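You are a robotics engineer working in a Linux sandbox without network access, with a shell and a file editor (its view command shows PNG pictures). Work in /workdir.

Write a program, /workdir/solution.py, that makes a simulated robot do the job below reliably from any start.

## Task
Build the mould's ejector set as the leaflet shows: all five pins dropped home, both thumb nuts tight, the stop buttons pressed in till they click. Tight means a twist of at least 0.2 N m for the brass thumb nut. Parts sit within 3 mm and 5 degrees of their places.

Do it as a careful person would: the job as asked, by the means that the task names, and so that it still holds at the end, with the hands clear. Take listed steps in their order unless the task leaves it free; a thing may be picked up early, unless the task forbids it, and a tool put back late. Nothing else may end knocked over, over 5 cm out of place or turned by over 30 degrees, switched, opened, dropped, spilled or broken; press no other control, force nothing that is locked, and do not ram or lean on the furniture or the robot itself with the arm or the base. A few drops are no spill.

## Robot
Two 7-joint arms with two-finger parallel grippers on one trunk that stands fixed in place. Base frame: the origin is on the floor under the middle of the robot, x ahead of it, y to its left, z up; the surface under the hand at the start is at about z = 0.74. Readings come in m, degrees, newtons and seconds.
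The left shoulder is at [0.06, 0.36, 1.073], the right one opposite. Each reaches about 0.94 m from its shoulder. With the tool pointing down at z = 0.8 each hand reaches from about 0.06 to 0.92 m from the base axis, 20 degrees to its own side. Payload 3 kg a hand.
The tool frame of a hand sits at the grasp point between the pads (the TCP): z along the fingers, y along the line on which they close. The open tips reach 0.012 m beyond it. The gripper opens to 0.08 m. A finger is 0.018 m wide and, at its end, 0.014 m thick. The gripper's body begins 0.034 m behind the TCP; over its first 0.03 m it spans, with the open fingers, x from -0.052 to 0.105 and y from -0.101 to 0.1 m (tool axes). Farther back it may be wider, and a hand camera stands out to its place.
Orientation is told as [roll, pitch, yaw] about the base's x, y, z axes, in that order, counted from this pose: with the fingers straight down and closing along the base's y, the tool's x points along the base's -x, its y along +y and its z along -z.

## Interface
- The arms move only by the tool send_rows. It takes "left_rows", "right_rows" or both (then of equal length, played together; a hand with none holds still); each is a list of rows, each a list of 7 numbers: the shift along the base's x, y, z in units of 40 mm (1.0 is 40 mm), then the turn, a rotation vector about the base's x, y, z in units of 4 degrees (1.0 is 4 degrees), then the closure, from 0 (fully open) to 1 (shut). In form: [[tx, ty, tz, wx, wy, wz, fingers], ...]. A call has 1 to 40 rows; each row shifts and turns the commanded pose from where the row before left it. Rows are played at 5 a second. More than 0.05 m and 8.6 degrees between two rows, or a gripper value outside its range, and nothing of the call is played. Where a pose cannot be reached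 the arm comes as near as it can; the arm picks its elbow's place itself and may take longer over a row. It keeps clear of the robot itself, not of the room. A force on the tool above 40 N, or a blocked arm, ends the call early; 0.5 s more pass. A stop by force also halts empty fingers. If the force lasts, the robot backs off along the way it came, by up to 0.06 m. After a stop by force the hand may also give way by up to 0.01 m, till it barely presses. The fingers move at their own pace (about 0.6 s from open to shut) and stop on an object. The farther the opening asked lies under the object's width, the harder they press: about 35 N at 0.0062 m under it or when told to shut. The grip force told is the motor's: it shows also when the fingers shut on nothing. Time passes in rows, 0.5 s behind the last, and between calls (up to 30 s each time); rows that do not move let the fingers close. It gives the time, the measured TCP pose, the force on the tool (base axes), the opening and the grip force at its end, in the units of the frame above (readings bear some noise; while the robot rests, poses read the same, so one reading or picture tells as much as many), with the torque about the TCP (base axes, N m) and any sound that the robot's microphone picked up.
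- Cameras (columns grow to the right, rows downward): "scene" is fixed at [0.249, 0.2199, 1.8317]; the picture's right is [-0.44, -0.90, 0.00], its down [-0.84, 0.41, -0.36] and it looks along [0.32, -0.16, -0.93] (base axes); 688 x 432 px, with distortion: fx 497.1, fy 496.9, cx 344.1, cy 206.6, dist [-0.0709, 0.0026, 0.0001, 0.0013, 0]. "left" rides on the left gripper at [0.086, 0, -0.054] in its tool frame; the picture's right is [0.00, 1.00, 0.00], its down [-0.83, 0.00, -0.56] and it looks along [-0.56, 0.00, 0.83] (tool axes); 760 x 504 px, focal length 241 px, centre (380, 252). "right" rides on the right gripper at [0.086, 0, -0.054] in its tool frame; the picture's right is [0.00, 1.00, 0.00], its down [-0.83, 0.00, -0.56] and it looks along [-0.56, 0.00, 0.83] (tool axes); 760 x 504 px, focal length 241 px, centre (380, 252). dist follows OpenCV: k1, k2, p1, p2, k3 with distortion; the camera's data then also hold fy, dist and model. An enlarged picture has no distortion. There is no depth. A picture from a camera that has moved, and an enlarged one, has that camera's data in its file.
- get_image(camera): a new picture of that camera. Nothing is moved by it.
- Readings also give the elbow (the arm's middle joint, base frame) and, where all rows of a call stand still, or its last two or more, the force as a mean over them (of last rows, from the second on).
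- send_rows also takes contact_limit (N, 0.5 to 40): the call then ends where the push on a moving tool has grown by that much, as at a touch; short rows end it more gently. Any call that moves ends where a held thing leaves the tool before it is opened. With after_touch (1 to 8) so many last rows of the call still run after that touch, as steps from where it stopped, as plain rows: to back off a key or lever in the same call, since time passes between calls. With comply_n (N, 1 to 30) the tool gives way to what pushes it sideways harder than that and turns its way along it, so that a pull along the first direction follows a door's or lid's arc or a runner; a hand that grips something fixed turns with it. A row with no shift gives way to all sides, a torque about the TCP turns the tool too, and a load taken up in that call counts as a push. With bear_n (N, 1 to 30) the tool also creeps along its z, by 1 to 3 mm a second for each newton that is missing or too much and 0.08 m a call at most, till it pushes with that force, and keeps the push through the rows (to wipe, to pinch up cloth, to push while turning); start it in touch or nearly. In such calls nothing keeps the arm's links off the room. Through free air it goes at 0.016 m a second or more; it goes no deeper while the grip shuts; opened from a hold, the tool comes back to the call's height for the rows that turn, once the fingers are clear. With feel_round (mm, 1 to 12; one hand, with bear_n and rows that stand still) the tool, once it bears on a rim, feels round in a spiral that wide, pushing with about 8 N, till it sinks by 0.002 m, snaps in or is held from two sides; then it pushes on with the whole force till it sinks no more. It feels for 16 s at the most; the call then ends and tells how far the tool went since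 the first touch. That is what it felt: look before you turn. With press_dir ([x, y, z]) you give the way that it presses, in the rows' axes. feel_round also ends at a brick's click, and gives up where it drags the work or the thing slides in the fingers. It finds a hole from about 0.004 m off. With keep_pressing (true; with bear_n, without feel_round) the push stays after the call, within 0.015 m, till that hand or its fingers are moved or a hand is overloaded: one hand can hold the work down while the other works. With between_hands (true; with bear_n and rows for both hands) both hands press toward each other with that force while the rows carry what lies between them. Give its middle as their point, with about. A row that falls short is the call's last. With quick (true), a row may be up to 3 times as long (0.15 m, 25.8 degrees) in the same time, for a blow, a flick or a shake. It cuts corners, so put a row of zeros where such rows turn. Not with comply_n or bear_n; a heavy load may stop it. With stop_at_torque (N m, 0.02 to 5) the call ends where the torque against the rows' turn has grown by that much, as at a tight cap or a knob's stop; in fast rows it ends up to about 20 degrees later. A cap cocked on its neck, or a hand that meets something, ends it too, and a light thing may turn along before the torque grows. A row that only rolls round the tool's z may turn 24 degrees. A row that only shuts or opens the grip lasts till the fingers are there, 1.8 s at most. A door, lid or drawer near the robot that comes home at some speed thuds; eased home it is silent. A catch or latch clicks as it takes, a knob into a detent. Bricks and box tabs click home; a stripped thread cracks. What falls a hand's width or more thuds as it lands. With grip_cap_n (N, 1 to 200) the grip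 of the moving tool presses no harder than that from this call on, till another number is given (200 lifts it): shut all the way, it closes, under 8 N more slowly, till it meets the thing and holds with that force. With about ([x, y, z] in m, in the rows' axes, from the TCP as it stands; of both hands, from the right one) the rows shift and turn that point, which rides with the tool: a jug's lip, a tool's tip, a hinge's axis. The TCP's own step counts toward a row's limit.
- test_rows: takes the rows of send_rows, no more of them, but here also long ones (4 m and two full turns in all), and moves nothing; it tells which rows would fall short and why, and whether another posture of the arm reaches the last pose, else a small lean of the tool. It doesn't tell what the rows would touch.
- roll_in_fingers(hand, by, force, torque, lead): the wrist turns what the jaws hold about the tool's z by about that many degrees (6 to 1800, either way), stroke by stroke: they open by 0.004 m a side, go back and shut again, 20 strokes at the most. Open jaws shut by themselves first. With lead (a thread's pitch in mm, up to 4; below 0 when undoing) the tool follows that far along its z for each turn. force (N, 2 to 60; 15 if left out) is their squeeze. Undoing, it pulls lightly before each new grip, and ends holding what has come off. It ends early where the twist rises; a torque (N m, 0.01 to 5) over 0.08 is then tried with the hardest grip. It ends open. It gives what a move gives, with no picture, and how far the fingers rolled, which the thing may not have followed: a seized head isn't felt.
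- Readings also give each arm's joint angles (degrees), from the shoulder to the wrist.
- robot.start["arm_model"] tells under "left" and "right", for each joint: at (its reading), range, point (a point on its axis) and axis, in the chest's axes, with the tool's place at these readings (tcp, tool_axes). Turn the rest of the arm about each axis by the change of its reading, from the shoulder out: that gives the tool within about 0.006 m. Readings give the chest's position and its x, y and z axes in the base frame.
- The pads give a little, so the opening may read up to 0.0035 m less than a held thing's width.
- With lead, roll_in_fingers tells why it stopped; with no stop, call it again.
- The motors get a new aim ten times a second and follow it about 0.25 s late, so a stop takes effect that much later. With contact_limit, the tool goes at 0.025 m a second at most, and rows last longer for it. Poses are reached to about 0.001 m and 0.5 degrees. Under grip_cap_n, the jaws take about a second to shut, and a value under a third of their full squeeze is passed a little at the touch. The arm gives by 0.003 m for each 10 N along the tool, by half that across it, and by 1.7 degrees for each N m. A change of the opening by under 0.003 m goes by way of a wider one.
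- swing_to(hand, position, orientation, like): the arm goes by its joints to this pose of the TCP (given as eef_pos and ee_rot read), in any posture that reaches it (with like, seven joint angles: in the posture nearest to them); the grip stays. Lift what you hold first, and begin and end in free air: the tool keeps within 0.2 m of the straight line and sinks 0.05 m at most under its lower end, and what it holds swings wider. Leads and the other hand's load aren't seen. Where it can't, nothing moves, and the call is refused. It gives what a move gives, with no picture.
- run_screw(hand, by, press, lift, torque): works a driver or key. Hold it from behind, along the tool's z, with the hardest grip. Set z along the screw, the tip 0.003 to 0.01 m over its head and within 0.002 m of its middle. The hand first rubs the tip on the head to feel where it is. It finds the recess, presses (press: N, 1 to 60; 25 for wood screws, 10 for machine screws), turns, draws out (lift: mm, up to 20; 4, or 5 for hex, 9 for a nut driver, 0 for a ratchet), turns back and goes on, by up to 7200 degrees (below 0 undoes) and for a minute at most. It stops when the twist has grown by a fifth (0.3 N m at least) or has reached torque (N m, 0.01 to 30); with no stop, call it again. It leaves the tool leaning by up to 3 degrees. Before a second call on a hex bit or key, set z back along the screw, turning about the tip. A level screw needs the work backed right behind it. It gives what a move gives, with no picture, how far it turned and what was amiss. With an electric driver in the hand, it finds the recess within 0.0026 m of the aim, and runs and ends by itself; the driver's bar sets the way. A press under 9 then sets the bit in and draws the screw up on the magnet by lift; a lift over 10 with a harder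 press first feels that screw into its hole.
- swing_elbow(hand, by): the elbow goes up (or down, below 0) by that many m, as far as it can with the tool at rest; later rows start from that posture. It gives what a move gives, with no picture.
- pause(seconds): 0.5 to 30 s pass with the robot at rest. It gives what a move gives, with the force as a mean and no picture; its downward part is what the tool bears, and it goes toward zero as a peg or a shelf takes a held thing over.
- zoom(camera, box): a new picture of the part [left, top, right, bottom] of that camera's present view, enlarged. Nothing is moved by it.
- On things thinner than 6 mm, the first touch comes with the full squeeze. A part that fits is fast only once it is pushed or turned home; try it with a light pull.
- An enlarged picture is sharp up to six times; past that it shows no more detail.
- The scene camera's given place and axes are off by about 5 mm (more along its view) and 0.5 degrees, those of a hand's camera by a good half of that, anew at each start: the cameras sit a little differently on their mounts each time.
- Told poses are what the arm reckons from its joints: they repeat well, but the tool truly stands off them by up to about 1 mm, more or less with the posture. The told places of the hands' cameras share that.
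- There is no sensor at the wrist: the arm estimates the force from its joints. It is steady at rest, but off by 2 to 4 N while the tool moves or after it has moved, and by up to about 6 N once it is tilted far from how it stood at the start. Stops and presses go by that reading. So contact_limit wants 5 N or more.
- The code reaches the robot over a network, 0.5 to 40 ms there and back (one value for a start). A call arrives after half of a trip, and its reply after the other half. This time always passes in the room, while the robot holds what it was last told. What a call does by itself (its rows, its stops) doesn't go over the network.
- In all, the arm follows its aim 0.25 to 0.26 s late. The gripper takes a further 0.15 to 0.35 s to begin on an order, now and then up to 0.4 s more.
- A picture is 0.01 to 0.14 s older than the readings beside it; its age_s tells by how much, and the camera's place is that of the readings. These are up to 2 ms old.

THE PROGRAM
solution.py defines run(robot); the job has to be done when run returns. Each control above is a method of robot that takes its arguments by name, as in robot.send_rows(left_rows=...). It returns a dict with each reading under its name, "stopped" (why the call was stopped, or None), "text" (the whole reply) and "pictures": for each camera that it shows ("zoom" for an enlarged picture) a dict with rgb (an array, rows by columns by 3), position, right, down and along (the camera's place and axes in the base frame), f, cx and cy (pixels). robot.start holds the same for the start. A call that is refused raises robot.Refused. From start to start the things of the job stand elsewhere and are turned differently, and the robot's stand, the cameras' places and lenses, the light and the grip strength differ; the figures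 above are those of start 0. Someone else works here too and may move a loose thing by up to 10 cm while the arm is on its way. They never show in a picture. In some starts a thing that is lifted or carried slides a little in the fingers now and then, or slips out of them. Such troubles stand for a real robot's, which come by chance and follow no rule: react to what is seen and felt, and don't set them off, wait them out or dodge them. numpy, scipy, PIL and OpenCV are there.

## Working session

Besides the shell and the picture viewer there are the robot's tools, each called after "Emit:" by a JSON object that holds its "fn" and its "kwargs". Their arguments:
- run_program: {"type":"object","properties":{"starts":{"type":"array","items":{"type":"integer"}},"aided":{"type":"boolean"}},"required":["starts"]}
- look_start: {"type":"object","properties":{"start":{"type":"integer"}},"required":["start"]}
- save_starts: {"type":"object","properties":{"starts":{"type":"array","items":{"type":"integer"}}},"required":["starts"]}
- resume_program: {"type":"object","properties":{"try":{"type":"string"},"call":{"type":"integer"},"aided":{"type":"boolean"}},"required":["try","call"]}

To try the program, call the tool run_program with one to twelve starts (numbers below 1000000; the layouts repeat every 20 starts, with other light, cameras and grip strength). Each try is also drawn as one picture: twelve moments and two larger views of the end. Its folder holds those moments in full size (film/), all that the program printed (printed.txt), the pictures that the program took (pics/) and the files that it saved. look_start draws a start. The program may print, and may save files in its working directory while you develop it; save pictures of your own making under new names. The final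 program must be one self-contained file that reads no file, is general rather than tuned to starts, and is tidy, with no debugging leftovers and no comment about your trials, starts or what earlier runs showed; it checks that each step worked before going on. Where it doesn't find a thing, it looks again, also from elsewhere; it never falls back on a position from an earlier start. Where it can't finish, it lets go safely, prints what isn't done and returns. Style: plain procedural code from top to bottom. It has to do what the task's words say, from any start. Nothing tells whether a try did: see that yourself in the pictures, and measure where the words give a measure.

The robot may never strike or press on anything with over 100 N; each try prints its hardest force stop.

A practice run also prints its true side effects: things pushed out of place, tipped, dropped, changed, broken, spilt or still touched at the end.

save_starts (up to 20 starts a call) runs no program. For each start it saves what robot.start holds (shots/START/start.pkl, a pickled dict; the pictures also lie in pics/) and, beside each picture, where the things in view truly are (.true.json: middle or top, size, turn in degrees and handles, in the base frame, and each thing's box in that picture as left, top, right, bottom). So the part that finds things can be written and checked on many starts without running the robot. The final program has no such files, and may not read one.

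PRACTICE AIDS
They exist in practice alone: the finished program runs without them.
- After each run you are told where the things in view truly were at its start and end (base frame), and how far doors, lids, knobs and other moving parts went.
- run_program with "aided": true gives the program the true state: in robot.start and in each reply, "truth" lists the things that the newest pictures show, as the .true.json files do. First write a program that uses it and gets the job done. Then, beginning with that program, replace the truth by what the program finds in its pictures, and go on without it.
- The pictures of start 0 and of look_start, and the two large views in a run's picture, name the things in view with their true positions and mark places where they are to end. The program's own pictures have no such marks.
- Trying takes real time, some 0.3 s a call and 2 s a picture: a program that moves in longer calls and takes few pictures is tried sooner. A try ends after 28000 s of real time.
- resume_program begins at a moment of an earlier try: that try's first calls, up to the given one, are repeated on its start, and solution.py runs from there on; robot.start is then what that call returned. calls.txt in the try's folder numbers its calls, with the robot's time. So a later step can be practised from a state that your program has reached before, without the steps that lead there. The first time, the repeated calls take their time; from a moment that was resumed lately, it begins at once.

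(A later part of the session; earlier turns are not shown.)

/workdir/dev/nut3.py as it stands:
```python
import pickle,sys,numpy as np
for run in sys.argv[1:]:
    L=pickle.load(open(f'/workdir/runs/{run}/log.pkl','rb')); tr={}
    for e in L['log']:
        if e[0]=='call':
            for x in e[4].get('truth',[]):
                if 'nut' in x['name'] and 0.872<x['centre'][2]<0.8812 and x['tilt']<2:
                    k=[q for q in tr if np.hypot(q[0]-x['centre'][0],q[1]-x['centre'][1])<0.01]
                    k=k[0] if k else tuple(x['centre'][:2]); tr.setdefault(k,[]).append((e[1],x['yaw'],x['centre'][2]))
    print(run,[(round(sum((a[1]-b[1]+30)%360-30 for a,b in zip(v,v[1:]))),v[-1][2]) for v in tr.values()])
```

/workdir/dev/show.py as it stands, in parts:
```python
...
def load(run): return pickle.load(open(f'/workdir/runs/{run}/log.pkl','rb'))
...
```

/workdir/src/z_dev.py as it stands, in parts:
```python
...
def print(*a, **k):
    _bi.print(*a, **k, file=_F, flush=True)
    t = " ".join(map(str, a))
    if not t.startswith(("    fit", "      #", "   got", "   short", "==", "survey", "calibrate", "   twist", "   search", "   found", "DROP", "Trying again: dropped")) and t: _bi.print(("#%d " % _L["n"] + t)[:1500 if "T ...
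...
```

View /workdir/pics/m.png

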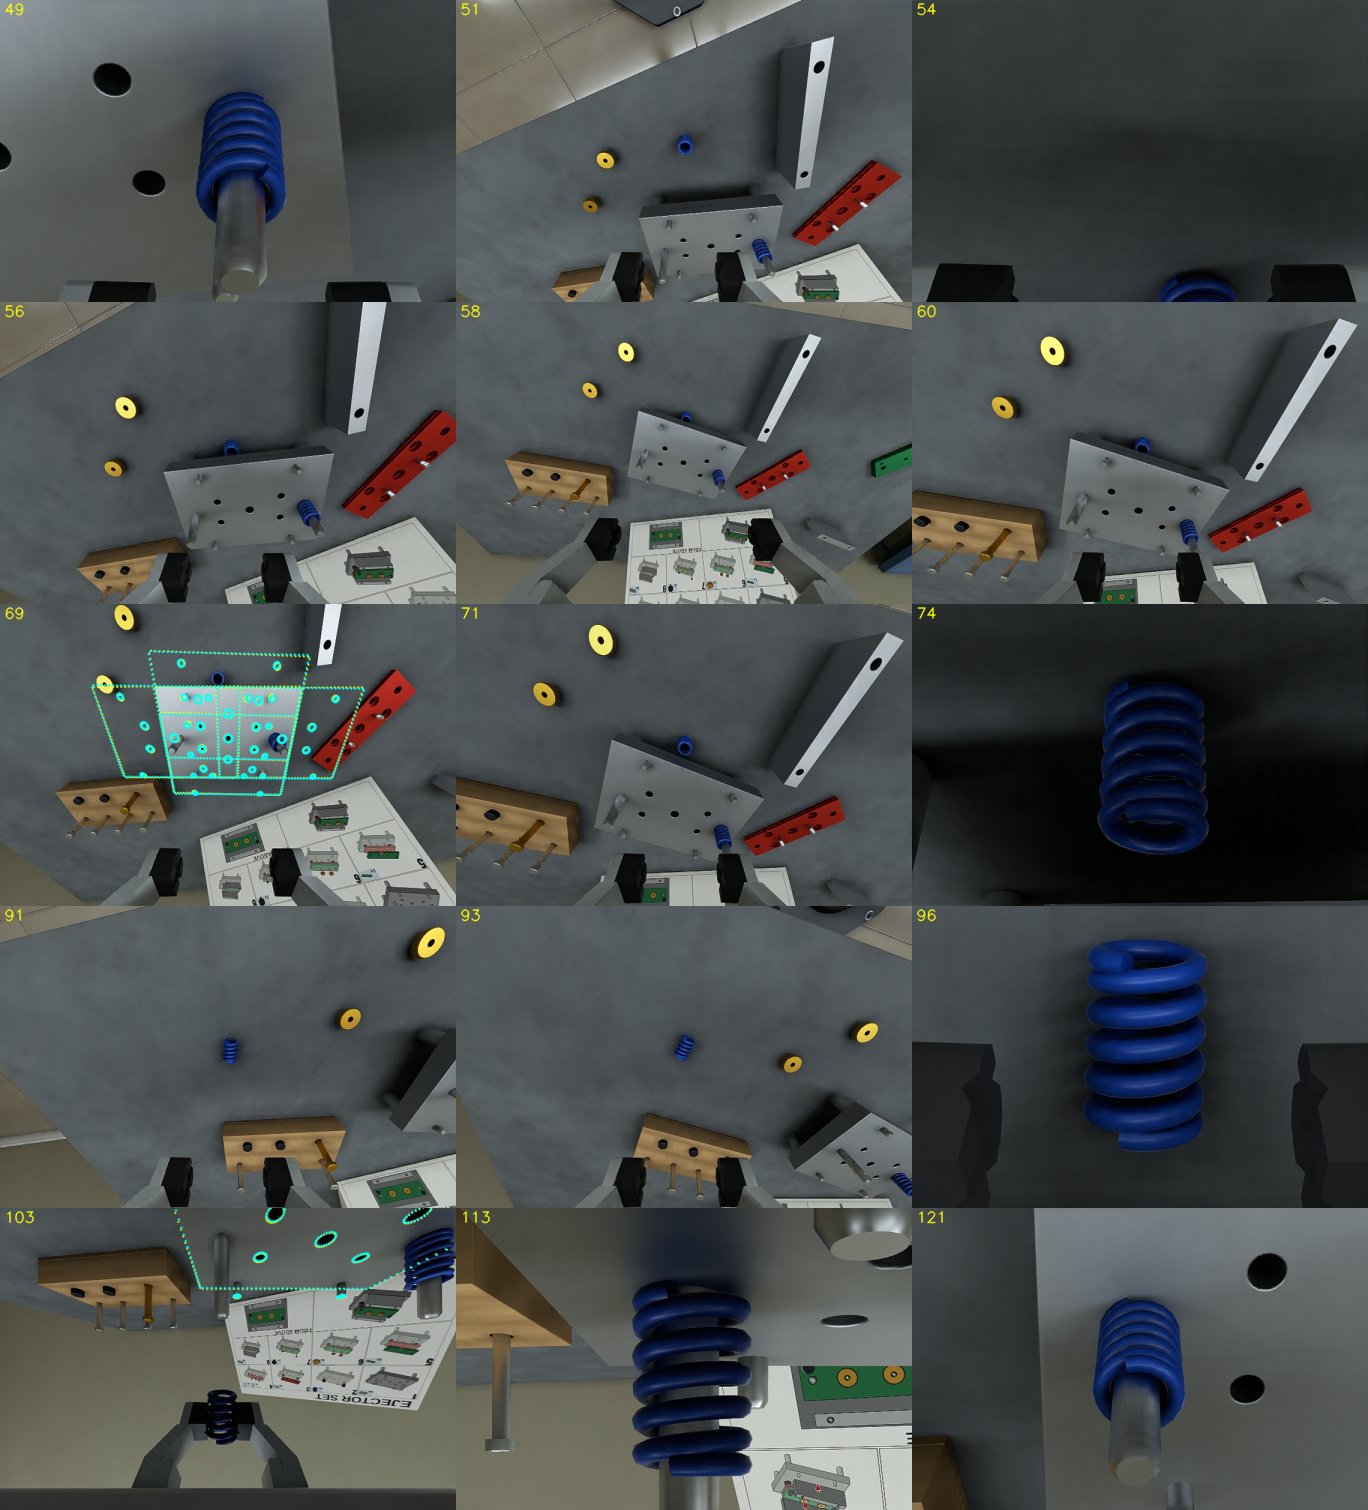

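```bash
cd /workdir && for r in runs/044_* runs/042_*; do echo $r; grep -h "   twist \[" $r/detail.txt; done | cut -c1-150
```

```text
runs/044_start87
   twist [0.15 0.04 0.09 0.26 0.42 0.31 0.28 0.44 0.29 0.23 0.09 0.22 0.27 0.24 0.06 0.08]
   twist [-0.11 -0.02 -0.03 -0.02  0.18  0.25  0.29  0.28  0.21  0.23  0.14  0.15  0.02  0.06  0.01  0.03]
runs/044_start88
   twist [-0.07  0.   -0.12 -0.05 -0.02 -0.06  0.    0.07  0.07  0.2   0.18  0.3   0.23  0.16  0.14  0.16]
   twist [-0.08 -0.03 -0.05  0.01  0.32  0.27  0.19  0.32  0.22  0.15  0.19  0.03  0.03  0.09  0.12  0.03]
runs/044_start89
   twist [0.07 0.16 0.07 0.11 0.16 0.28 0.42 0.37 0.37 0.32 0.27 0.31 0.28 0.23 0.19 0.16]
   twist [0.05 0.12 0.1  0.19 0.34 0.32 0.29 0.36 0.29 0.47 0.36 0.18 0.21 0.15 0.19 0.08]
runs/044_start90
   twist [-0.09 -0.07 -0.05  0.04  0.19  0.09  0.11  0.16  0.25  0.36  0.32  0.43  0.48  0.5   0.41  0.4 ]
   twist [ 0.05  0.   -0.02 -0.03  0.21  0.25  0.34  0.38  0.41  0.39  0.31  0.31  0.22  0.31  0.25  0.21]
runs/044_start91
   twist [-0.04 -0.06 -0.04 -0.1   0.23  0.28  0.13  0.19  0.17  0.03 -0.03  0.18  0.24  0.42  0.31  0.28]
   twist [ 0.03  0.05 -0.02  0.08  0.19  0.17  0.19  0.23  0.14  0.1   0.01  0.17  0.22  0.22  0.33  0.33]
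runs/044_start92
   twist [-0.18 -0.14 -0.06 -0.03 -0.02 -0.11 -0.09 -0.02 -0.07 -0.09  0.08  0.18  0.2   0.25  0.24  0.25]
   twist [-0.11 -0.12 -0.15 -0.14  0.09  0.1   0.08  0.16  0.21  0.16  0.13  0.13  0.14  0.03 -0.03 -0.1 ]
runs/044_start93
   twist [ 0.01  0.01  0.12 -0.01  0.28  0.28  0.24  0.29  0.3   0.26  0.16  0.09  0.21  0.21  0.3   0.33]
   twist [ 0.05  0.04  0.08 -0.06  0.15  0.2   0.15  0.17  0.21  0.27  0.11  0.46  0.33  0.38  0.34  0.27]
runs/044_start94
   twist [ 0.06  0.02  0.14  0.14  0.05 -0.03 -0.07  0.05  0.31  0.46  0.39  0.25  0.21  0.28  0.36  0.25]
   twist [-0.04  0.08  0.12  0.17  0.12  0.19  0.02  0.    0.44  0.27  0.34  0.41  0.18  0.29  0.39  0.37]
runs/044_start95
   twist [ 0.04  0.03 -0.07  0.   -0.11  0.01  0.01 -0.15 -0.18 -0.1  -0.02  0.02  0.07  0.11  0.18  0.25]
   twist [-0.02 -0.09 -0.03 -0.1  -0.02  0.    0.08 -0.12  0.23  0.19  0.12  0.22  0.38  0.18  0.07  0.01]
runs/044_start96
   twist [-0.11 -0.08 -0.11 -0.01 -0.03 -0.05 -0.05  0.03  0.08  0.16  0.18  0.22  0.3   0.28  0.35  0.4 ]
   twist [-0.05 -0.02  0.03  0.07  0.2   0.13  0.07 -0.02  0.02  0.05  0.19  0.29  0.26  0.29  0.36  0.38]
runs/044_start97
   twist [ 0.02  0.1  -0.01 -0.12  0.15  0.04  0.1  -0.04  0.24  0.19  0.31  0.36  0.31  0.34  0.38  0.19]
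   twist [0.06 0.05 0.03 0.08 0.16 0.27 0.21 0.32 0.32 0.31 0.35 0.2  0.24 0.21 0.22 0.23]
runs/044_start98
   twist [ 0.15  0.16 -0.09 -0.04  0.17  0.03  0.3   0.28  0.42  0.27  0.43  0.36  0.28  0.23  0.24  0.33]
   twist [ 0.07 -0.16  0.05  0.01  0.36  0.23  0.25  0.17  0.05  0.13  0.11  0.16  0.29  0.39  0.22  0.11]
runs/042_start75
   twist [ 0.06  0.1   0.02 -0.03  0.13  0.24  0.25  0.2   0.14  0.2   0.12  0.16  0.23  0.17 -0.03  0.32]
   twist [ 0.19 -0.01  0.03  0.16  0.22  0.44  0.31  0.19  0.44  0.09  0.26  0.33  0.35  0.31  0.31  0.05]
runs/042_start76
   twist [-0.07 -0.03  0.07 -0.04 -0.09 -0.03 -0.02 -0.08  0.03  0.06  0.13  0.12  0.2   0.11  0.07  0.04]
   twist [ 0.07  0.03  0.01  0.01  0.05 -0.05  0.16  0.22  0.17  0.21  0.34  0.26  0.25  0.21  0.1   0.17]
runs/042_start77
   twist [-0.04 -0.06 -0.01 -0.14  0.09 -0.02 -0.03 -0.08  0.02  0.08  0.04  0.17  0.23  0.2   0.21  0.27]
   twist [-0.09 -0.01 -0.07 -0.13  0.09  0.11  0.07  0.25  0.13  0.02  0.   -0.08  0.    0.12  0.12  0.25]
runs/042_start78
   twist [-0.01 -0.08 -0.07 -0.08  0.09  0.04  0.27  0.29  0.39  0.27  0.19  0.27  0.39  0.45  0.34  0.21]
   twist [ 0.17  0.03  0.01 -0.08  0.15  0.16  0.09  0.1   0.07  0.   -0.01 -0.09  0.06  0.11  0.16  0.19]
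   twist [-0.13 -0.12 -0.03 -0.12  0.05  0.19  0.19  0.12  0.12  0.11  0.05  0.   -0.12 -0.1  -0.03  0.14]
runs/042_start79
   twist [-0.07 -0.1  -0.03 -0.17  0.13  0.13  0.35  0.31  0.15  0.16  0.12  0.16  0.16  0.    0.12  0.04]
   twist [-0.07 -0.13  0.04 -0.16  0.22  0.19  0.27  0.09  0.18  0.17  0.11  0.01 -0.08  0.03  0.2   0.25]
runs/042_start80
   twist [0.01 0.08 0.21 0.16 0.24 0.25 0.25 0.34 0.28 0.33 0.28 0.32 0.23 0.21 0.2  0.21]
   twist [ 0.07  0.01 -0.02  0.16  0.31  0.33  0.36  0.4   0.37  0.32  0.35  0.33  0.26  0.28  0.16  0.33]
runs/042_start81
   twist [ 0.02 -0.05  0.   -0.02  0.08  0.28  0.3   0.24  0.37  0.29  0.37  0.46  0.36  0.31  0.28  0.16]
   twist [0.16 0.2  0.17 0.16 0.34 0.35 0.34 0.29 0.31 0.29 0.31 0.48 0.46 0.43 0.42 0.43]
runs/042_start82
   twist [0.03 0.11 0.05 0.22 0.29 0.21 0.18 0.2  0.17 0.27 0.37 0.28 0.24 0.18 0.25 0.15]
   twist [0.16 0.08 0.18 0.17 0.22 0.1  0.08 0.32 0.25 0.25 0.28 0.45 0.37 0.22 0.24 0.35]
runs/042_start83
   twist [0.04 0.07 0.04 0.01 0.01 0.03 0.09 0.13 0.18 0.19 0.16 0.2  0.16 0.15 0.16 0.18]
   twist [-0.14 -0.06 -0.01 -0.06  0.08  0.17  0.19  0.1   0.08  0.09  0.08  0.18  0.3   0.33  0.23  0.25]
   twist [-0.04 -0.05 -0.08 -0.1   0.06  0.   -0.04 -0.02  0.04  0.08  0.01  0.18  0.21  0.35  0.3   0.25]
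runs/042_start84
   twist [-0.05 -0.06 -0.05  0.02  0.08  0.04  0.08  0.14  0.1   0.25  0.3   0.24  0.24  0.14  0.12  0.18]
   twist [-0.02 -0.1  -0.01 -0.03  0.21  0.25  0.22  0.31  0.25  0.29  0.22  0.25  0.25  0.19  0.2   0.03]
runs/042_start85
   twist [0.06 0.1  0.03 0.08 0.29 0.21 0.18 0.23 0.21 0.18 0.1  0.19 0.33 0.34 0.26 0.32]
   twist [ 0.07  0.12  0.1  -0.09  0.28  0.26  0.35  0.47  0.29  0.22  0.01  0.21  0.21  0.35  0.3   0.33]
runs/042_start86
   twist [0.02 0.1  0.05 0.05 0.25 0.18 0.09 0.19 0.17 0.19 0.41 0.38 0.31 0.23 0.22 0.22]
   twist [0.03 0.2  0.05 0.17 0.21 0.2  0.19 0.23 0.41 0.23 0.42 0.43 0.43 0.42 0.34 0.37]
```

```bash
cd /workdir && cat dev/x_nut.py dev/nut.py dev/nut2.py | cut -c1-220; ls -la --time-style=full-iso dev/x_nut.py dev/nut*.py; for d in runs/*; do if grep -q truth $d/log.pkl 2>/dev/null; then echo -n "$d "; fi; done; ls NOTES* notes* 2>/dev/null
```

```text
# ---- nut experiment
STEPS = [s for s in STEPS if s[0] in ("spring", "red", "green", "nut")]
_X = {"k": 0, "tot": 0, "last": None}
def _nut(hand):
    r = world["reading"]
    t = [x for x in r.get("truth", []) if "nut" in x["name"] and np.hypot(*(np.array(x["centre"][:2]) - r[hand + "_eef_pos"][:2])) < 0.01]
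    if not t: return None
    y = t[0]["yaw"]
    if _X["last"] is not None: _X["tot"] += (_X["last"] - y + 60) % 360 - 60
    _X["last"] = y
    return _X["tot"]
def _rep(tag, hand):
    r = world["reading"]; print("   twist", tag, "#%d" % _L["n"], "hand %.1f" % pose_now(hand)[3], "nut", _nut(hand), "T", r[hand + "_ft_torque"], "F", r[hand + "_contact_force"], "w %.1f g %.1f" % (opening_now(hand), r[
def tighten(hand, goal):
    robot = world["robot"]; world["held"] = None; _X["k"] += 1; _X["tot"] = 0; _X["last"] = None; _nut(hand)
    low, high = sweep(hand, apply(goal, (0, 0, 22)))
    def regrip():
        set_opening(hand, 36); twist(hand, high - pose_now(hand)[3], 23)
        start = np.array([*apply(goal, (0, 0, 16 + max(6 - _X["tot"] / 360, 0))), high, 0, 0])
        glide(hand, start, step=8); settle(hand, start, within=0.5); set_opening(hand, 0)
    twist(hand, min(low - pose_now(hand)[3], -1), 12); _rep("first", hand)
    while _X["tot"] < 2110 and _L["n"] < 600:
        regrip(); twist(hand, max(low - high, _X["tot"] - 2120), 23); _rep("run", hand)
    if _X["k"] == 1:
        regrip()
        for i in range(4): world["reading"] = robot.pause(seconds=1); _rep("pause", hand)
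        for i in range(4): stay(hand, 1); _rep("still", hand)
        for i in range(45):
            play(hand, [[0, 0, 0, 0, 0, -0.375, 1]] * 2); _rep("step", hand)
            if i % 3 == 2: world["reading"] = robot.pause(seconds=1); _rep("held", hand)
        for i in range(3):
            regrip(); _rep("regrip", hand); twist(hand, low - high, 23); _rep("slip", hand)
        regrip(); twist(hand, -100, 2); _rep("slowslip", hand)
        regrip(); twist(hand, -100, 10); set_opening(hand, 36); set_opening(hand, 0); _rep("regrip", hand)
        for i in range(20):
            play(hand, [[0, 0, 0, 0, 0, 0.375, 1]] * 2); _rep("undo", hand)
    else:
        for torque in (0.2, 0.25, 0.4):
            world["reading"] = robot.roll_in_fingers(hand=hand, by=240, force=15, torque=torque, lead=1.0); _rep("roll %s" % torque, hand)
        for i in range(2):
            regrip(); twist(hand, low - high, 23); _rep("slip", hand)
import pickle,sys,numpy as np
for run in sys.argv[1:]:
    L=pickle.load(open(f'/workdir/runs/{run}/log.pkl','rb')); print(run); prev=None; out=[]
    for e in L['log']:
        if e[0]=='call' and e[2]=='send_rows':
            r=e[4]
            if 'stop_at_torque' in e[3]:
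                h='right' if abs(r['right_eef_pos'][2]-0.885)<0.01 else 'left'
                out.append('%s%.2f>%.2f%s'%('' if e[3]['stop_at_torque']==0.2 else 'S',prev[h+'_ft_torque'][2],r[h+'_ft_torque'][2],'!' if r['stopped'] else ''))
                g=r[h+'_grip_force']
            prev=r
    print(' grip',g,' '.join(out))
import pickle,sys,numpy as np
wrap=lambda a:(a+180)%360-180
for run in sys.argv[1:]:
    L=pickle.load(open(f'/workdir/runs/{run}/log.pkl','rb')); prev=None; cur=None; rows=[]
    for e in L['log']:
        if e[0]=='call' and e[2]=='send_rows':
            r=e[4]
            if 'stop_at_torque' in e[3]:
                h='right' if abs(r['right_eef_pos'][2]-0.885)<0.01 else 'left'
                f=lambda r:[x for x in r.get('truth',[]) if 'nut' in x['name'] and np.hypot(*(np.array(x['centre'][:2])-r[h+'_eef_pos'][:2]))<0.01]
                a,b=f(prev),f(r)
                if a and b:
                    key=tuple(np.round(np.array(b[0]['centre'][:2])*50))
                    if cur is None or np.hypot(*(np.array(b[0]['centre'][:2])-cur))>0.02:
                        cur=np.array(b[0]['centre'][:2]); tot=0; last=a[0]['yaw']; print('\n',run,h,'grip',r[h+'_grip_force'],end=': ')
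                    dh=(prev[h+'_ee_rot'][2]-r[h+'_ee_rot'][2]+3)%360-3
                    back=wrap(last-a[0]['yaw']); d=(a[0]['yaw']-b[0]['yaw']+20)%360-20; tot+=d+back; last=b[0]['yaw']
                    print('%s%d/%d%s%s'%('' if e[3]['stop_at_torque']==0.2 else 'S',d,dh,'!' if r['stopped'] else '','(%+d)'%back if abs(back)>1 else ''),end=' ')
                    if r['stopped'] or d<100: print('[%d z%d]'%(tot,1000*b[0]['centre'][2]),end=' ')
            prev=r
-rw-r--r-- 1 agent agent  609 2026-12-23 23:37:54.609964936 +0000 dev/nut.py
-rw-r--r-- 1 agent agent 1366 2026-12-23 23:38:33.082393397 +0000 dev/nut2.py
-rw-r--r-- 1 agent agent  624 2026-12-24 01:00:10.322328973 +0000 dev/nut3.py
-rw-r--r-- 1 agent agent 2512 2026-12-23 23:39:01.497191347 +0000 dev/x_nut.py
runs/021_start10 runs/021_start11 runs/021_start12 runs/021_start13 runs/021_start14 runs/021_start15 runs/021_start4 runs/021_start5 runs/021_start6 runs/021_start7 runs/021_start8 runs/021_start9 runs/022_start11 runs/022_start12 runs/022_start9 runs/023_start13 runs/023_start16 runs/023_start17 runs/023_start18 runs/023_start4 runs/023_start6 runs/024_start22 runs/024_start23 runs/024_start24 runs/024_start26 runs/024_start27 runs/024_start32 runs/024_start33 runs/024_start34 runs/024_start36 runs/024_start37 runs/024_start38 runs/024_start39 runs/025_start22 runs/025_start24 runs/025_start27 runs/025_start34 runs/025_start39 runs/028_start0 runs/028_start1 runs/028_start2 runs/028_start3 runs/028_start4 runs/028_start5 runs/028_start6 runs/028_start7 runs/028_start8 runs/028_start9 runs/029_start10 runs/029_start11 runs/029_start12 runs/029_start13 runs/029_start14 runs/029_start15 runs/029_start16 runs/029_start2 runs/029_start5 runs/029_start9 runs/031_start0 runs/031_start1 runs/031_start10 runs/031_start11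 runs/031_start2 runs/031_start3 runs/031_start4 runs/031_start5 runs/031_start6 runs/031_start7 runs/031_start8 runs/031_start9 runs/032_start0 runs/032_start1 runs/032_start10 runs/032_start11 runs/032_start2 runs/032_start3 runs/032_start4 runs/032_start5 runs/032_start6 runs/032_start7 runs/032_start8 runs/032_start9 runs/033_start0 runs/033_start1 runs/033_start10 runs/033_start11 runs/033_start2 runs/033_start3 runs/033_start4 runs/033_start5 runs/033_start6 runs/033_start7 runs/033_start8 runs/033_start9 runs/035_start0 runs/035_start1 runs/035_start2 runs/035_start3 runs/035_start4 runs/035_start5 runs/035_start6 runs/035_start7 runs/035_start8 runs/035_start9 runs/036_start0 runs/036_start28 runs/037_start9 runs/038_start10 runs/038_start11 runs/038_start12 runs/038_start13 runs/038_start14 runs/038_start15 
```

```bash
cd /workdir && grep -l "twist step" runs/*/detail.txt runs/*/printed.txt 2>/dev/null | head; for f in $(grep -l "twist step" runs/*/detail.txt | head -1); do grep "twist" $f | cut -c1-130 | head -135; done; python3 dev/nut3.py $(ls runs | grep '^02[345]_')
```

```text
runs/022_start11/detail.txt
runs/022_start12/detail.txt
runs/022_start9/detail.txt
   twist first #166 hand -213.5 nut 203.0 T [-0.22, 0.08, 0.0] F [-1.5, 2.7, 4.5] w 23.7 g 31.5 None
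   twist run #173 hand -213.8 nut 468.0 T [-0.41, 0.06, 0.0] F [-1.3, 1.4, -0.7] w 23.7 g 30.7 None
   twist run #180 hand -214.5 nut 733.0 T [-0.3, 0.02, 0.02] F [-1.0, 0.8, 4.7] w 24.2 g 31.0 None
   twist run #188 hand -214.2 nut 997.0 T [-0.43, 0.16, -0.01] F [-0.9, 1.5, 2.4] w 24.2 g 31.4 None
   twist run #197 hand -214.2 nut 1261.0 T [-0.37, 0.17, -0.07] F [-1.1, 2.9, 5.0] w 23.9 g 31.4 None
   twist run #204 hand -214.3 nut 1525.0 T [-0.32, 0.06, -0.05] F [-0.5, 3.0, 0.1] w 23.7 g 31.4 None
   twist run #211 hand -214.4 nut 1790.0 T [-0.3, 0.08, 0.04] F [-0.6, 0.4, 2.3] w 23.7 g 31.4 None
   twist run #218 hand -214.5 nut 2056.0 T [-0.54, -0.03, 0.04] F [-0.3, 2.9, 1.3] w 23.9 g 30.6 None
   twist run #225 hand -14.4 nut 2120.0 T [-0.44, -0.07, -0.21] F [1.7, 0.1, 0.3] w 24.2 g 31.8 None
   twist pause #232 hand 49.7 nut 2120.0 T [-0.3, 0.1, -0.02] F [-0.6, 0.8, 0.9] w 24.2 g 31.6 None
   twist pause #233 hand 49.7 nut 2120.0 T [-0.29, 0.08, -0.02] F [-0.5, 0.9, 0.8] w 24.2 g 31.1 None
   twist pause #234 hand 49.8 nut 2120.0 T [-0.31, 0.09, -0.02] F [-0.5, 0.9, 0.9] w 24.2 g 30.1 None
   twist pause #235 hand 49.8 nut 2120.0 T [-0.3, 0.04, -0.02] F [-0.5, 0.9, 1.0] w 24.2 g 31.2 None
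   twist still #236 hand 49.8 nut 2120.0 T [-0.3, 0.07, 0.0] F [-0.4, 0.9, 1.0] w 24.2 g 31.2 None
   twist still #237 hand 49.8 nut 2120.0 T [-0.3, 0.07, -0.01] F [-0.4, 0.9, 0.9] w 24.2 g 31.2 None
   twist still #238 hand 49.8 nut 2120.0 T [-0.29, 0.08, 0.01] F [-0.2, 0.8, 1.0] w 24.2 g 31.0 None
   twist still #239 hand 49.8 nut 2120.0 T [-0.3, 0.05, -0.03] F [-0.3, 0.9, 0.9] w 24.2 g 31.1 None
   twist step #240 hand 46.7 nut 2123.0 T [-0.24, -0.04, 0.07] F [-0.5, 0.3, 0.5] w 24.2 g 31.0 None
   twist step #241 hand 43.9 nut 2126.0 T [-0.19, 0.01, -0.03] F [-0.7, 0.6, 0.1] w 24.2 g 31.3 None
   twist step #242 hand 40.8 nut 2129.0 T [-0.19, -0.16, -0.14] F [-1.2, 0.9, 0.1] w 24.2 g 31.0 None
   twist held #243 hand 40.8 nut 2129.0 T [-0.18, -0.16, -0.14] F [-1.3, 1.0, 0.2] w 24.2 g 30.9 None
   twist step #244 hand 37.7 nut 2132.0 T [-0.3, -0.04, -0.07] F [-1.5, 1.0, -0.2] w 24.2 g 31.7 None
   twist step #245 hand 34.6 nut 2135.0 T [-0.31, 0.01, -0.02] F [-1.6, 1.0, 0.2] w 24.2 g 31.3 None
   twist step #246 hand 31.9 nut 2138.0 T [-0.39, -0.26, 0.01] F [-2.1, 0.6, 0.3] w 24.2 g 30.3 None
   twist held #247 hand 31.9 nut 2138.0 T [-0.37, -0.28, 0.03] F [-2.1, 0.6, 0.2] w 24.2 g 30.7 None
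   twist step #248 hand 28.8 nut 2141.0 T [-0.34, -0.05, 0.08] F [-1.9, 0.5, 0.5] w 24.2 g 30.9 None
   twist step #249 hand 25.8 nut 2144.0 T [-0.35, -0.01, 0.03] F [-2.0, 1.3, 0.8] w 24.2 g 31.0 None
   twist step #250 hand 22.9 nut 2147.0 T [-0.15, -0.03, -0.05] F [-1.3, 0.8, 0.7] w 24.2 g 31.3 None
   twist held #251 hand 22.9 nut 2147.0 T [-0.14, -0.03, -0.03] F [-1.4, 1.0, 0.7] w 24.2 g 31.2 None
   twist step #252 hand 19.8 nut 2150.0 T [-0.12, -0.15, 0.09] F [-1.7, -0.1, 0.2] w 24.2 g 31.0 None
   twist step #253 hand 16.9 nut 2153.0 T [-0.11, -0.25, -0.18] F [-1.8, -0.1, 0.6] w 24.2 g 31.0 None
   twist step #254 hand 13.9 nut 2156.0 T [-0.08, -0.12, -0.06] F [-1.4, -0.8, 0.0] w 24.2 g 31.1 None
   twist held #255 hand 13.9 nut 2156.0 T [-0.07, -0.11, -0.06] F [-1.5, -0.6, 0.2] w 24.2 g 30.9 None
   twist step #256 hand 11.0 nut 2159.0 T [-0.16, -0.17, 0.15] F [-1.6, -1.5, 0.0] w 24.2 g 31.3 None
   twist step #257 hand 7.9 nut 2162.0 T [-0.13, -0.04, 0.05] F [-1.7, -0.9, -0.1] w 24.2 g 30.7 None
   twist step #258 hand 4.7 nut 2165.0 T [-0.18, 0.14, 0.04] F [-0.4, 0.0, 0.4] w 24.2 g 31.3 None
   twist held #259 hand 4.7 nut 2165.0 T [-0.16, 0.16, 0.04] F [-0.5, -0.1, 0.5] w 24.2 g 31.2 None
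   twist step #260 hand 1.9 nut 2168.0 T [-0.43, 0.05, 0.08] F [-0.6, -0.3, 0.5] w 24.2 g 31.0 None
   twist step #261 hand -1.0 nut 2171.0 T [-0.28, -0.01, -0.06] F [-0.5, 0.5, 1.2] w 24.2 g 30.5 None
   twist step #262 hand -3.9 nut 2174.0 T [-0.11, 0.07, 0.04] F [0.0, 0.3, 0.9] w 24.2 g 31.2 None
   twist held #263 hand -4.1 nut 2174.0 T [-0.19, 0.04, -0.14] F [0.4, -0.3, 0.7] w 24.2 g 31.3 None
   twist step #264 hand -6.7 nut 2175.0 T [-0.3, 0.08, 0.05] F [-0.4, -0.6, 1.0] w 24.2 g 31.0 None
   twist step #265 hand -9.8 nut 2175.0 T [-0.12, 0.13, -0.07] F [1.2, -2.0, 0.8] w 24.2 g 30.9 None
   twist step #266 hand -13.0 nut 2175.0 T [-0.21, 0.19, 0.28] F [0.6, -0.1, 0.5] w 24.2 g 30.8 None
   twist held #267 hand -13.1 nut 2175.0 T [-0.2, 0.23, 0.15] F [1.5, -0.4, 0.6] w 24.2 g 31.0 None
   twist step #268 hand -16.0 nut 2175.0 T [-0.3, 0.28, 0.02] F [0.7, -0.6, 0.5] w 24.2 g 30.9 None
   twist step #269 hand -19.2 nut 2175.0 T [-0.39, 0.13, 0.06] F [-0.8, -1.9, 0.0] w 23.9 g 30.6 None
   twist step #270 hand -22.1 nut 2175.0 T [-0.44, -0.03, 0.0] F [-0.2, 0.6, -0.3] w 23.7 g 31.1 None
   twist held #271 hand -22.1 nut 2175.0 T [-0.44, -0.04, -0.01] F [-0.6, 1.0, -0.2] w 23.7 g 31.0 None
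   twist step #272 hand -25.0 nut 2175.0 T [-0.32, -0.02, -0.08] F [1.5, -2.1, -0.8] w 23.7 g 31.4 None
   twist step #273 hand -27.7 nut 2176.0 T [-0.25, 0.21, 0.08] F [-0.3, 0.2, -0.8] w 23.7 g 31.1 None
   twist step #274 hand -31.1 nut 2178.0 T [-0.5, 0.07, 0.12] F [1.2, -1.7, 0.0] w 23.7 g 31.0 None
   twist held #275 hand -31.3 nut 2178.0 T [-0.54, 0.08, 0.01] F [1.7, -1.7, 0.0] w 23.7 g 30.3 None
   twist step #276 hand -33.8 nut 2180.0 T [-0.42, 0.37, 0.13] F [-1.3, -0.6, 0.0] w 23.7 g 31.1 None
   twist step #277 hand -37.0 nut 2181.0 T [-0.31, 0.13, 0.08] F [-1.4, -0.3, -0.4] w 23.7 g 31.0 None
   twist step #278 hand -39.7 nut 2182.0 T [-0.37, 0.1, 0.07] F [-0.9, -0.7, -0.6] w 23.9 g 31.8 None
   twist held #279 hand -40.0 nut 2182.0 T [-0.36, 0.16, -0.05] F [-1.1, -0.5, -0.2] w 23.9 g 30.6 None
   twist step #280 hand -42.8 nut 2182.0 T [-0.33, 0.12, 0.14] F [-0.7, 0.9, -0.2] w 24.2 g 30.4 None
   twist step #281 hand -45.8 nut 2183.0 T [-0.32, 0.1, 0.02] F [-0.3, 0.1, 0.4] w 24.2 g 31.3 None
   twist step #282 hand -49.1 nut 2183.0 T [-0.39, 0.13, 0.03] F [-0.5, 0.2, 0.3] w 24.2 g 30.9 None
   twist held #283 hand -49.2 nut 2183.0 T [-0.38, 0.24, -0.03] F [-0.1, 0.5, 0.6] w 24.2 g 30.8 None
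   twist step #284 hand -51.9 nut 2183.0 T [-0.42, 0.13, 0.15] F [-0.2, 0.6, 0.8] w 24.2 g 31.3 None
   twist step #285 hand -55.1 nut 2183.0 T [-0.21, 0.0, 0.07] F [-0.3, 0.8, 0.5] w 23.9 g 31.0 None
   twist step #286 hand -58.3 nut 2183.0 T [-0.23, 0.16, -0.04] F [-1.2, 1.1, 1.3] w 23.7 g 31.0 None
   twist held #287 hand -58.3 nut 2183.0 T [-0.24, 0.19, -0.07] F [-0.5, 1.6, 1.2] w 23.7 g 30.6 None
   twist step #288 hand -61.0 nut 2183.0 T [-0.31, 0.26, -0.05] F [-0.1, 1.7, 1.4] w 23.7 g 31.0 None
   twist step #289 hand -63.9 nut 2183.0 T [-0.53, 0.16, 0.1] F [0.8, 2.4, 1.1] w 23.7 g 31.2 None
   twist step #290 hand -66.8 nut 2183.0 T [-0.59, 0.17, 0.28] F [1.1, 1.9, 0.7] w 23.7 g 31.0 None
   twist held #291 hand -67.0 nut 2183.0 T [-0.53, -0.08, 0.01] F [0.2, 2.3, 0.9] w 23.7 g 30.8 None
   twist step #292 hand -69.8 nut 2184.0 T [-0.51, 0.19, 0.32] F [0.2, 1.6, 1.2] w 23.7 g 31.1 None
   twist step #293 hand -72.8 nut 2184.0 T [-0.52, 0.06, 0.15] F [0.4, 1.9, 0.2] w 23.9 g 30.6 None
   twist step #294 hand -75.7 nut 2184.0 T [-0.49, 0.09, 0.11] F [0.5, 1.2, 0.3] w 24.2 g 31.2 None
   twist held #295 hand -75.9 nut 2184.0 T [-0.41, 0.27, 0.03] F [1.2, 0.9, 0.3] w 24.2 g 30.8 None
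   twist step #296 hand -79.0 nut 2185.0 T [-0.4, 0.13, 0.15] F [-0.9, 1.6, 0.4] w 24.2 g 30.7 None
   twist step #297 hand -81.7 nut 2185.0 T [-0.27, -0.05, 0.04] F [-0.5, 1.6, 0.1] w 24.2 g 31.0 None
   twist step #298 hand -84.8 nut 2185.0 T [-0.35, 0.09, -0.02] F [-0.4, 1.9, -0.3] w 24.2 g 31.0 None
   twist held #299 hand -84.9 nut 2185.0 T [-0.45, 0.1, 0.01] F [1.0, 1.0, -0.4] w 24.2 g 31.4 None
   twist regrip #305 hand 49.6 nut 2185.0 T [-0.38, -0.12, -0.13] F [-0.5, 0.8, 0.8] w 23.7 g 30.8 None
   twist slip #306 hand -214.7 nut 2186.0 T [-0.32, 0.02, -0.16] F [-1.0, -0.2, 0.7] w 23.7 g 31.0 None
   twist regrip #313 hand 49.8 nut 2185.0 T [-0.4, 0.1, 0.1] F [-0.4, 1.5, 0.4] w 23.7 g 30.7 None
   twist slip #314 hand -214.2 nut 2187.0 T [-0.22, 0.06, -0.25] F [-1.7, 1.3, 0.4] w 23.7 g 30.8 None
   twist regrip #320 hand 49.8 nut 2187.0 T [-0.41, -0.1, -0.06] F [-1.6, 1.9, -0.3] w 23.7 g 31.6 None
   twist slip #321 hand -214.7 nut 2188.0 T [-0.28, -0.02, -0.35] F [0.0, 0.3, -0.4] w 23.7 g 31.2 None
   twist slowslip #330 hand -49.8 nut 2190.0 T [-0.15, 0.15, 0.11] F [0.6, 0.3, 0.3] w 23.9 g 30.4 None
   twist regrip #344 hand -50.0 nut 2190.0 T [-0.27, 0.03, 0.08] F [-0.3, 1.2, -0.1] w 23.9 g 31.0 None
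   twist undo #345 hand -47.3 nut 2190.0 T [-0.4, 0.22, -0.05] F [0.6, 1.2, 0.3] w 23.7 g 30.9 None
   twist undo #346 hand -44.3 nut 2190.0 T [-0.3, 0.24, -0.08] F [0.6, 0.2, 0.7] w 23.7 g 31.1 None
   twist undo #347 hand -41.2 nut 2189.0 T [-0.26, 0.19, -0.11] F [0.1, 0.0, 0.5] w 23.7 g 31.2 None
   twist undo #348 hand -38.6 nut 2189.0 T [-0.33, 0.08, -0.37] F [-1.5, -0.9, -0.1] w 23.7 g 31.2 None
   twist undo #349 hand -35.8 nut 2189.0 T [-0.24, 0.07, -0.31] F [-2.5, -1.4, 0.2] w 23.7 g 30.9 None
   twist undo #350 hand -32.3 nut 2188.0 T [-0.24, -0.04, -0.34] F [-1.3, 0.4, 0.9] w 23.9 g 31.1 None
   twist undo #351 hand -29.5 nut 2188.0 T [-0.33, -0.08, -0.35] F [-2.3, -0.5, 0.4] w 24.2 g 31.6 None
   twist undo #352 hand -26.5 nut 2188.0 T [-0.35, 0.08, -0.3] F [-2.5, -0.4, 0.3] w 24.2 g 31.0 None
   twist undo #353 hand -23.4 nut 2187.0 T [-0.46, 0.01, -0.25] F [-1.9, -0.7, 0.5] w 24.2 g 30.9 None
   twist undo #354 hand -20.3 nut 2187.0 T [-0.29, 0.0, -0.27] F [-1.0, 0.6, 0.9] w 24.2 g 30.8 None
   twist undo #355 hand -17.4 nut 2187.0 T [-0.47, -0.03, -0.23] F [-1.9, -0.5, 1.3] w 24.2 g 31.1 None
   twist undo #356 hand -14.2 nut 2187.0 T [-0.4, 0.05, -0.2] F [-0.7, 1.0, 1.2] w 23.7 g 31.1 None
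   twist undo #357 hand -11.4 nut 2187.0 T [-0.53, 0.09, -0.19] F [-0.9, 1.0, 1.2] w 23.7 g 30.6 None
   twist undo #358 hand -8.3 nut 2187.0 T [-0.53, 0.03, -0.19] F [-1.5, -0.5, 0.8] w 23.7 g 31.2 None
   twist undo #359 hand -5.7 nut 2187.0 T [-0.38, 0.07, -0.32] F [-1.7, -1.1, 0.7] w 23.7 g 31.1 None
   twist undo #360 hand -2.5 nut 2186.0 T [-0.35, 0.17, -0.4] F [-1.4, -1.2, 0.8] w 23.7 g 31.1 None
   twist undo #361 hand 0.3 nut 2186.0 T [-0.54, 0.12, -0.42] F [-2.0, -1.0, 0.7] w 23.9 g 30.9 None
   twist undo #362 hand 3.5 nut 2185.0 T [-0.37, 0.18, -0.43] F [-1.1, 0.9, 0.6] w 24.2 g 31.2 None
   twist undo #363 hand 6.5 nut 2185.0 T [-0.58, 0.08, -0.25] F [-2.0, -0.5, 0.7] w 24.2 g 30.9 None
   twist undo #364 hand 9.8 nut 2185.0 T [-0.46, -0.06, -0.2] F [-1.3, -0.2, 1.1] w 24.2 g 31.3 None
   twist first #390 hand -57.3 nut 56.0 T [-0.23, 0.26, -0.02] F [-1.8, -2.7, 2.8] w 24.2 g 31.1 None
   twist run #399 hand -57.3 nut 321.0 T [-0.13, 0.14, -0.18] F [-4.4, -0.8, 2.7] w 24.2 g 30.8 None
   twist run #408 hand -57.5 nut 579.0 T [-0.31, 0.03, -0.03] F [-5.5, -3.6, 2.1] w 23.7 g 30.9 None
   twist run #420 hand -57.5 nut 845.0 T [-0.27, 0.15, -0.12] F [-2.9, 0.4, 3.0] w 23.7 g 30.9 None
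   twist run #427 hand -57.9 nut 1110.0 T [0.11, 0.09, -0.13] F [-5.3, -4.5, 2.3] w 23.9 g 31.0 None
   twist run #434 hand -58.1 nut 1375.0 T [0.01, 0.04, -0.11] F [-7.1, -3.2, 2.1] w 24.2 g 31.1 None
   twist run #446 hand -57.9 nut 1640.0 T [0.23, -0.03, -0.15] F [-5.7, -4.2, 3.0] w 24.2 g 31.1 None
   twist run #458 hand -57.5 nut 1899.0 T [-0.18, -0.09, -0.03] F [-3.4, -2.3, 0.7] w 23.7 g 31.6 None
   twist run #467 hand -14.6 nut 2122.0 T [-0.25, 0.08, -0.12] F [-2.9, 0.1, 1.7] w 23.7 g 31.2 None
      #468 roll_in_fingers fingers rolled: 41.0 | strokes: 2 | stopped: the twist at the wrist rose to the torque asked for
   twist roll 0.2 #468 hand -8.8 nut 2177.0 T [-0.16, 0.34, -0.07] F [2.3, -1.6, 1.5] w 38.0 g 0.0 the twist at the wrist rose to 
   twist roll 0.25 #469 hand -68.6 nut 2179.0 T [-0.44, 0.13, -0.12] F [-0.1, 2.3, 0.5] w 38.0 g 0.1 None
   twist roll 0.4 #470 hand 51.3 nut 2180.0 T [0.09, 0.0, -0.14] F [-0.4, -2.6, 0.0] w 38.0 g 0.0 None
   twist slip #479 hand -57.2 nut 2190.0 T [-0.17, 0.11, 0.08] F [-0.9, -5.6, 4.1] w 23.9 g 31.1 None
   twist slip #486 hand -57.5 nut 2192.0 T [-0.16, 0.3, 0.14] F [-1.1, -4.4, 3.3] w 23.9 g 31.1 None
023_start13 [(0, 0.878), (0, 0.88)]
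023_start16 []
023_start17 []
023_start18 []
023_start4 []
023_start6 []
024_start22 [(2189, 0.874), (2191, 0.874)]
024_start23 [(2178, 0.874), (2179, 0.874)]
024_start24 [(2185, 0.874), (2187, 0.874)]
024_start26 [(2185, 0.874), (2188, 0.874)]
024_start27 [(2180, 0.874), (2182, 0.874)]
024_start32 [(2181, 0.874), (2185, 0.874)]
024_start33 []
024_start34 [(2189, 0.874), (2193, 0.874)]
024_start36 []
024_start37 [(2185, 0.874), (2188, 0.874)]
024_start38 [(2191, 0.874), (2193, 0.874)]
024_start39 [(2195, 0.874), (2198, 0.874)]
025_start22 []
025_start24 [(2184, 0.874), (2185, 0.874)]
025_start27 []
025_start34 [(2189, 0.874), (2193, 0.874)]
025_start39 [(2212, 0.874), (2199, 0.874)]
```

```bash
cd /workdir && python3 - <<'E'
import pickle,glob,numpy as np
out=[]
for run in sorted(glob.glob('runs/04[0245]_*'))+sorted(glob.glob('runs/024_*')):
    try: L=pickle.load(open(run+'/log.pkl','rb'))
    except Exception: continue
    g={h:[e[4][h+'_grip_force'] for e in L['log'] if e[0]=='call' and h+'_grip_force' in e[4] and e[4][h+'_grip_force']>15] for h in('left','right')}
    out.append('%s %s'%(run[5:],'/'.join('%.0f'%np.median(v) if v else '-' for v in g.values())))
print('; '.join(out))
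L=pickle.load(open('runs/024_start23/log.pkl','rb'))
print([x for e in L['log'] if e[0]=='call' for x in e[4].get('truth',[]) if 'nut' in x['name']][-1])
E
```

```text
040_start63 33/33; 040_start64 28/28; 040_start65 27/27; 040_start66 42/42; 040_start67 27/27; 040_start68 23/23; 040_start69 43/43; 040_start70 29/29; 040_start71 44/44; 040_start72 26/26; 040_start73 -/42; 040_start74 29/29; 042_start75 35/35; 042_start76 21/21; 042_start77 37/37; 042_start78 33/33; 042_start79 31/31; 042_start80 22/22; 042_start81 34/34; 042_start82 21/21; 042_start83 27/27; 042_start84 32/32; 042_start85 26/26; 042_start86 31/31; 044_start87 30/30; 044_start88 28/28; 044_start89 28/28; 044_start90 33/33; 044_start91 42/42; 044_start92 35/35; 044_start93 35/35; 044_start94 27/27; 044_start95 23/23; 044_start96 44/44; 044_start97 28/28; 044_start98 25/25; 045_start100 34/34; 045_start101 27/27; 045_start102 37/37; 045_start103 42/42; 045_start104 32/32; 045_start105 35/35; 045_start106 39/39; 045_start107 33/33; 045_start111 34/34; 045_start115 27/27; 045_start118 38/38; 045_start99 24/24; 024_start22 33/33; 024_start23 22/22; 024_start24 32/32; 024_start26 35/35; 024_start27 27/27; 024_start32 25/25; 024_start33 -/38; 024_start34 42/42; 024_start36 -/29; 024_start37 34/34; 024_start38 40/40; 024_start39 44/44
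{'name': 'brass thumb nut', 'centre': [0.604, -0.102, 0.874], 'size': [0.025, 0.025, 0.015], 'yaw': -8.0, 'tilt': 0, 'foot_top_z': [0.867, 0.882]}
```

```bash
cd /workdir && ls && wc -l src/*.py solution.py && cat dev/mk.py && cat dev/x_nut.py
```

```text
__pycache__
dev
pics
runs
shots
solution.py
src
src_v1
src_v2
src_v3
src_v4
src_v5
src_v6
start0
   180 src/a_head.py
   363 src/b_hand.py
   640 src/c_see.py
   749 src/d_work.py
   108 src/z_dev.py
  2040 solution.py
  4080 total
"""mk.py [final | RUN CALL]: writes solution.py from src/"""
import glob,sys,pickle
fs=sorted(glob.glob('/workdir/src/[a-y]_*.py'))
s=''.join(open(f).read() for f in fs)
if sys.argv[1:]!=['final']:
    z=open('/workdir/src/z_dev.py').read()
    if len(sys.argv)>2:
        L=pickle.load(open(f'/workdir/runs/{sys.argv[1]}/log.pkl','rb')); n=int(sys.argv[2])
        z=z.replace('_RESUME = None','_RESUME = (%d, %r)'%(n,pickle.dumps(L['snap'][n])))
    s+=z
open('/workdir/solution.py','w').write(s)
compile(s,'solution.py','exec')

# ---- nut experiment
STEPS = [s for s in STEPS if s[0] in ("spring", "red", "green", "nut")]
_X = {"k": 0, "tot": 0, "last": None}
def _nut(hand):
    r = world["reading"]
    t = [x for x in r.get("truth", []) if "nut" in x["name"] and np.hypot(*(np.array(x["centre"][:2]) - r[hand + "_eef_pos"][:2])) < 0.01]
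    if not t: return None
    y = t[0]["yaw"]
    if _X["last"] is not None: _X["tot"] += (_X["last"] - y + 60) % 360 - 60
    _X["last"] = y
    return _X["tot"]
def _rep(tag, hand):
    r = world["reading"]; print("   twist", tag, "#%d" % _L["n"], "hand %.1f" % pose_now(hand)[3], "nut", _nut(hand), "T", r[hand + "_ft_torque"], "F", r[hand + "_contact_force"], "w %.1f g %.1f" % (opening_now(hand), r[hand + "_grip_force"]), r["stopped"] and r["stopped"][:60])
def tighten(hand, goal):
    robot = world["robot"]; world["held"] = None; _X["k"] += 1; _X["tot"] = 0; _X["last"] = None; _nut(hand)
    low, high = sweep(hand, apply(goal, (0, 0, 22)))
    def regrip():
        set_opening(hand, 36); twist(hand, high - pose_now(hand)[3], 23)
        start = np.array([*apply(goal, (0, 0, 16 + max(6 - _X["tot"] / 360, 0))), high, 0, 0])
        glide(hand, start, step=8); settle(hand, start, within=0.5); set_opening(hand, 0)
    twist(hand, min(low - pose_now(hand)[3], -1), 12); _rep("first", hand)
    while _X["tot"] < 2110 and _L["n"] < 600:
        regrip(); twist(hand, max(low - high, _X["tot"] - 2120), 23); _rep("run", hand)
    if _X["k"] == 1:
        regrip()
        for i in range(4): world["reading"] = robot.pause(seconds=1); _rep("pause", hand)
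        for i in range(4): stay(hand, 1); _rep("still", hand)
        for i in range(45):
            play(hand, [[0, 0, 0, 0, 0, -0.375, 1]] * 2); _rep("step", hand)
            if i % 3 == 2: world["reading"] = robot.pause(seconds=1); _rep("held", hand)
        for i in range(3):
            regrip(); _rep("regrip", hand); twist(hand, low - high, 23); _rep("slip", hand)
        regrip(); twist(hand, -100, 2); _rep("slowslip", hand)
        regrip(); twist(hand, -100, 10); set_opening(hand, 36); set_opening(hand, 0); _rep("regrip", hand)
        for i in range(20):
            play(hand, [[0, 0, 0, 0, 0, 0.375, 1]] * 2); _rep("undo", hand)
    else:
        for torque in (0.2, 0.25, 0.4):
            world["reading"] = robot.roll_in_fingers(hand=hand, by=240, force=15, torque=torque, lead=1.0); _rep("roll %s" % torque, hand)
        for i in range(2):
            regrip(); twist(hand, low - high, 23); _rep("slip", hand)
```

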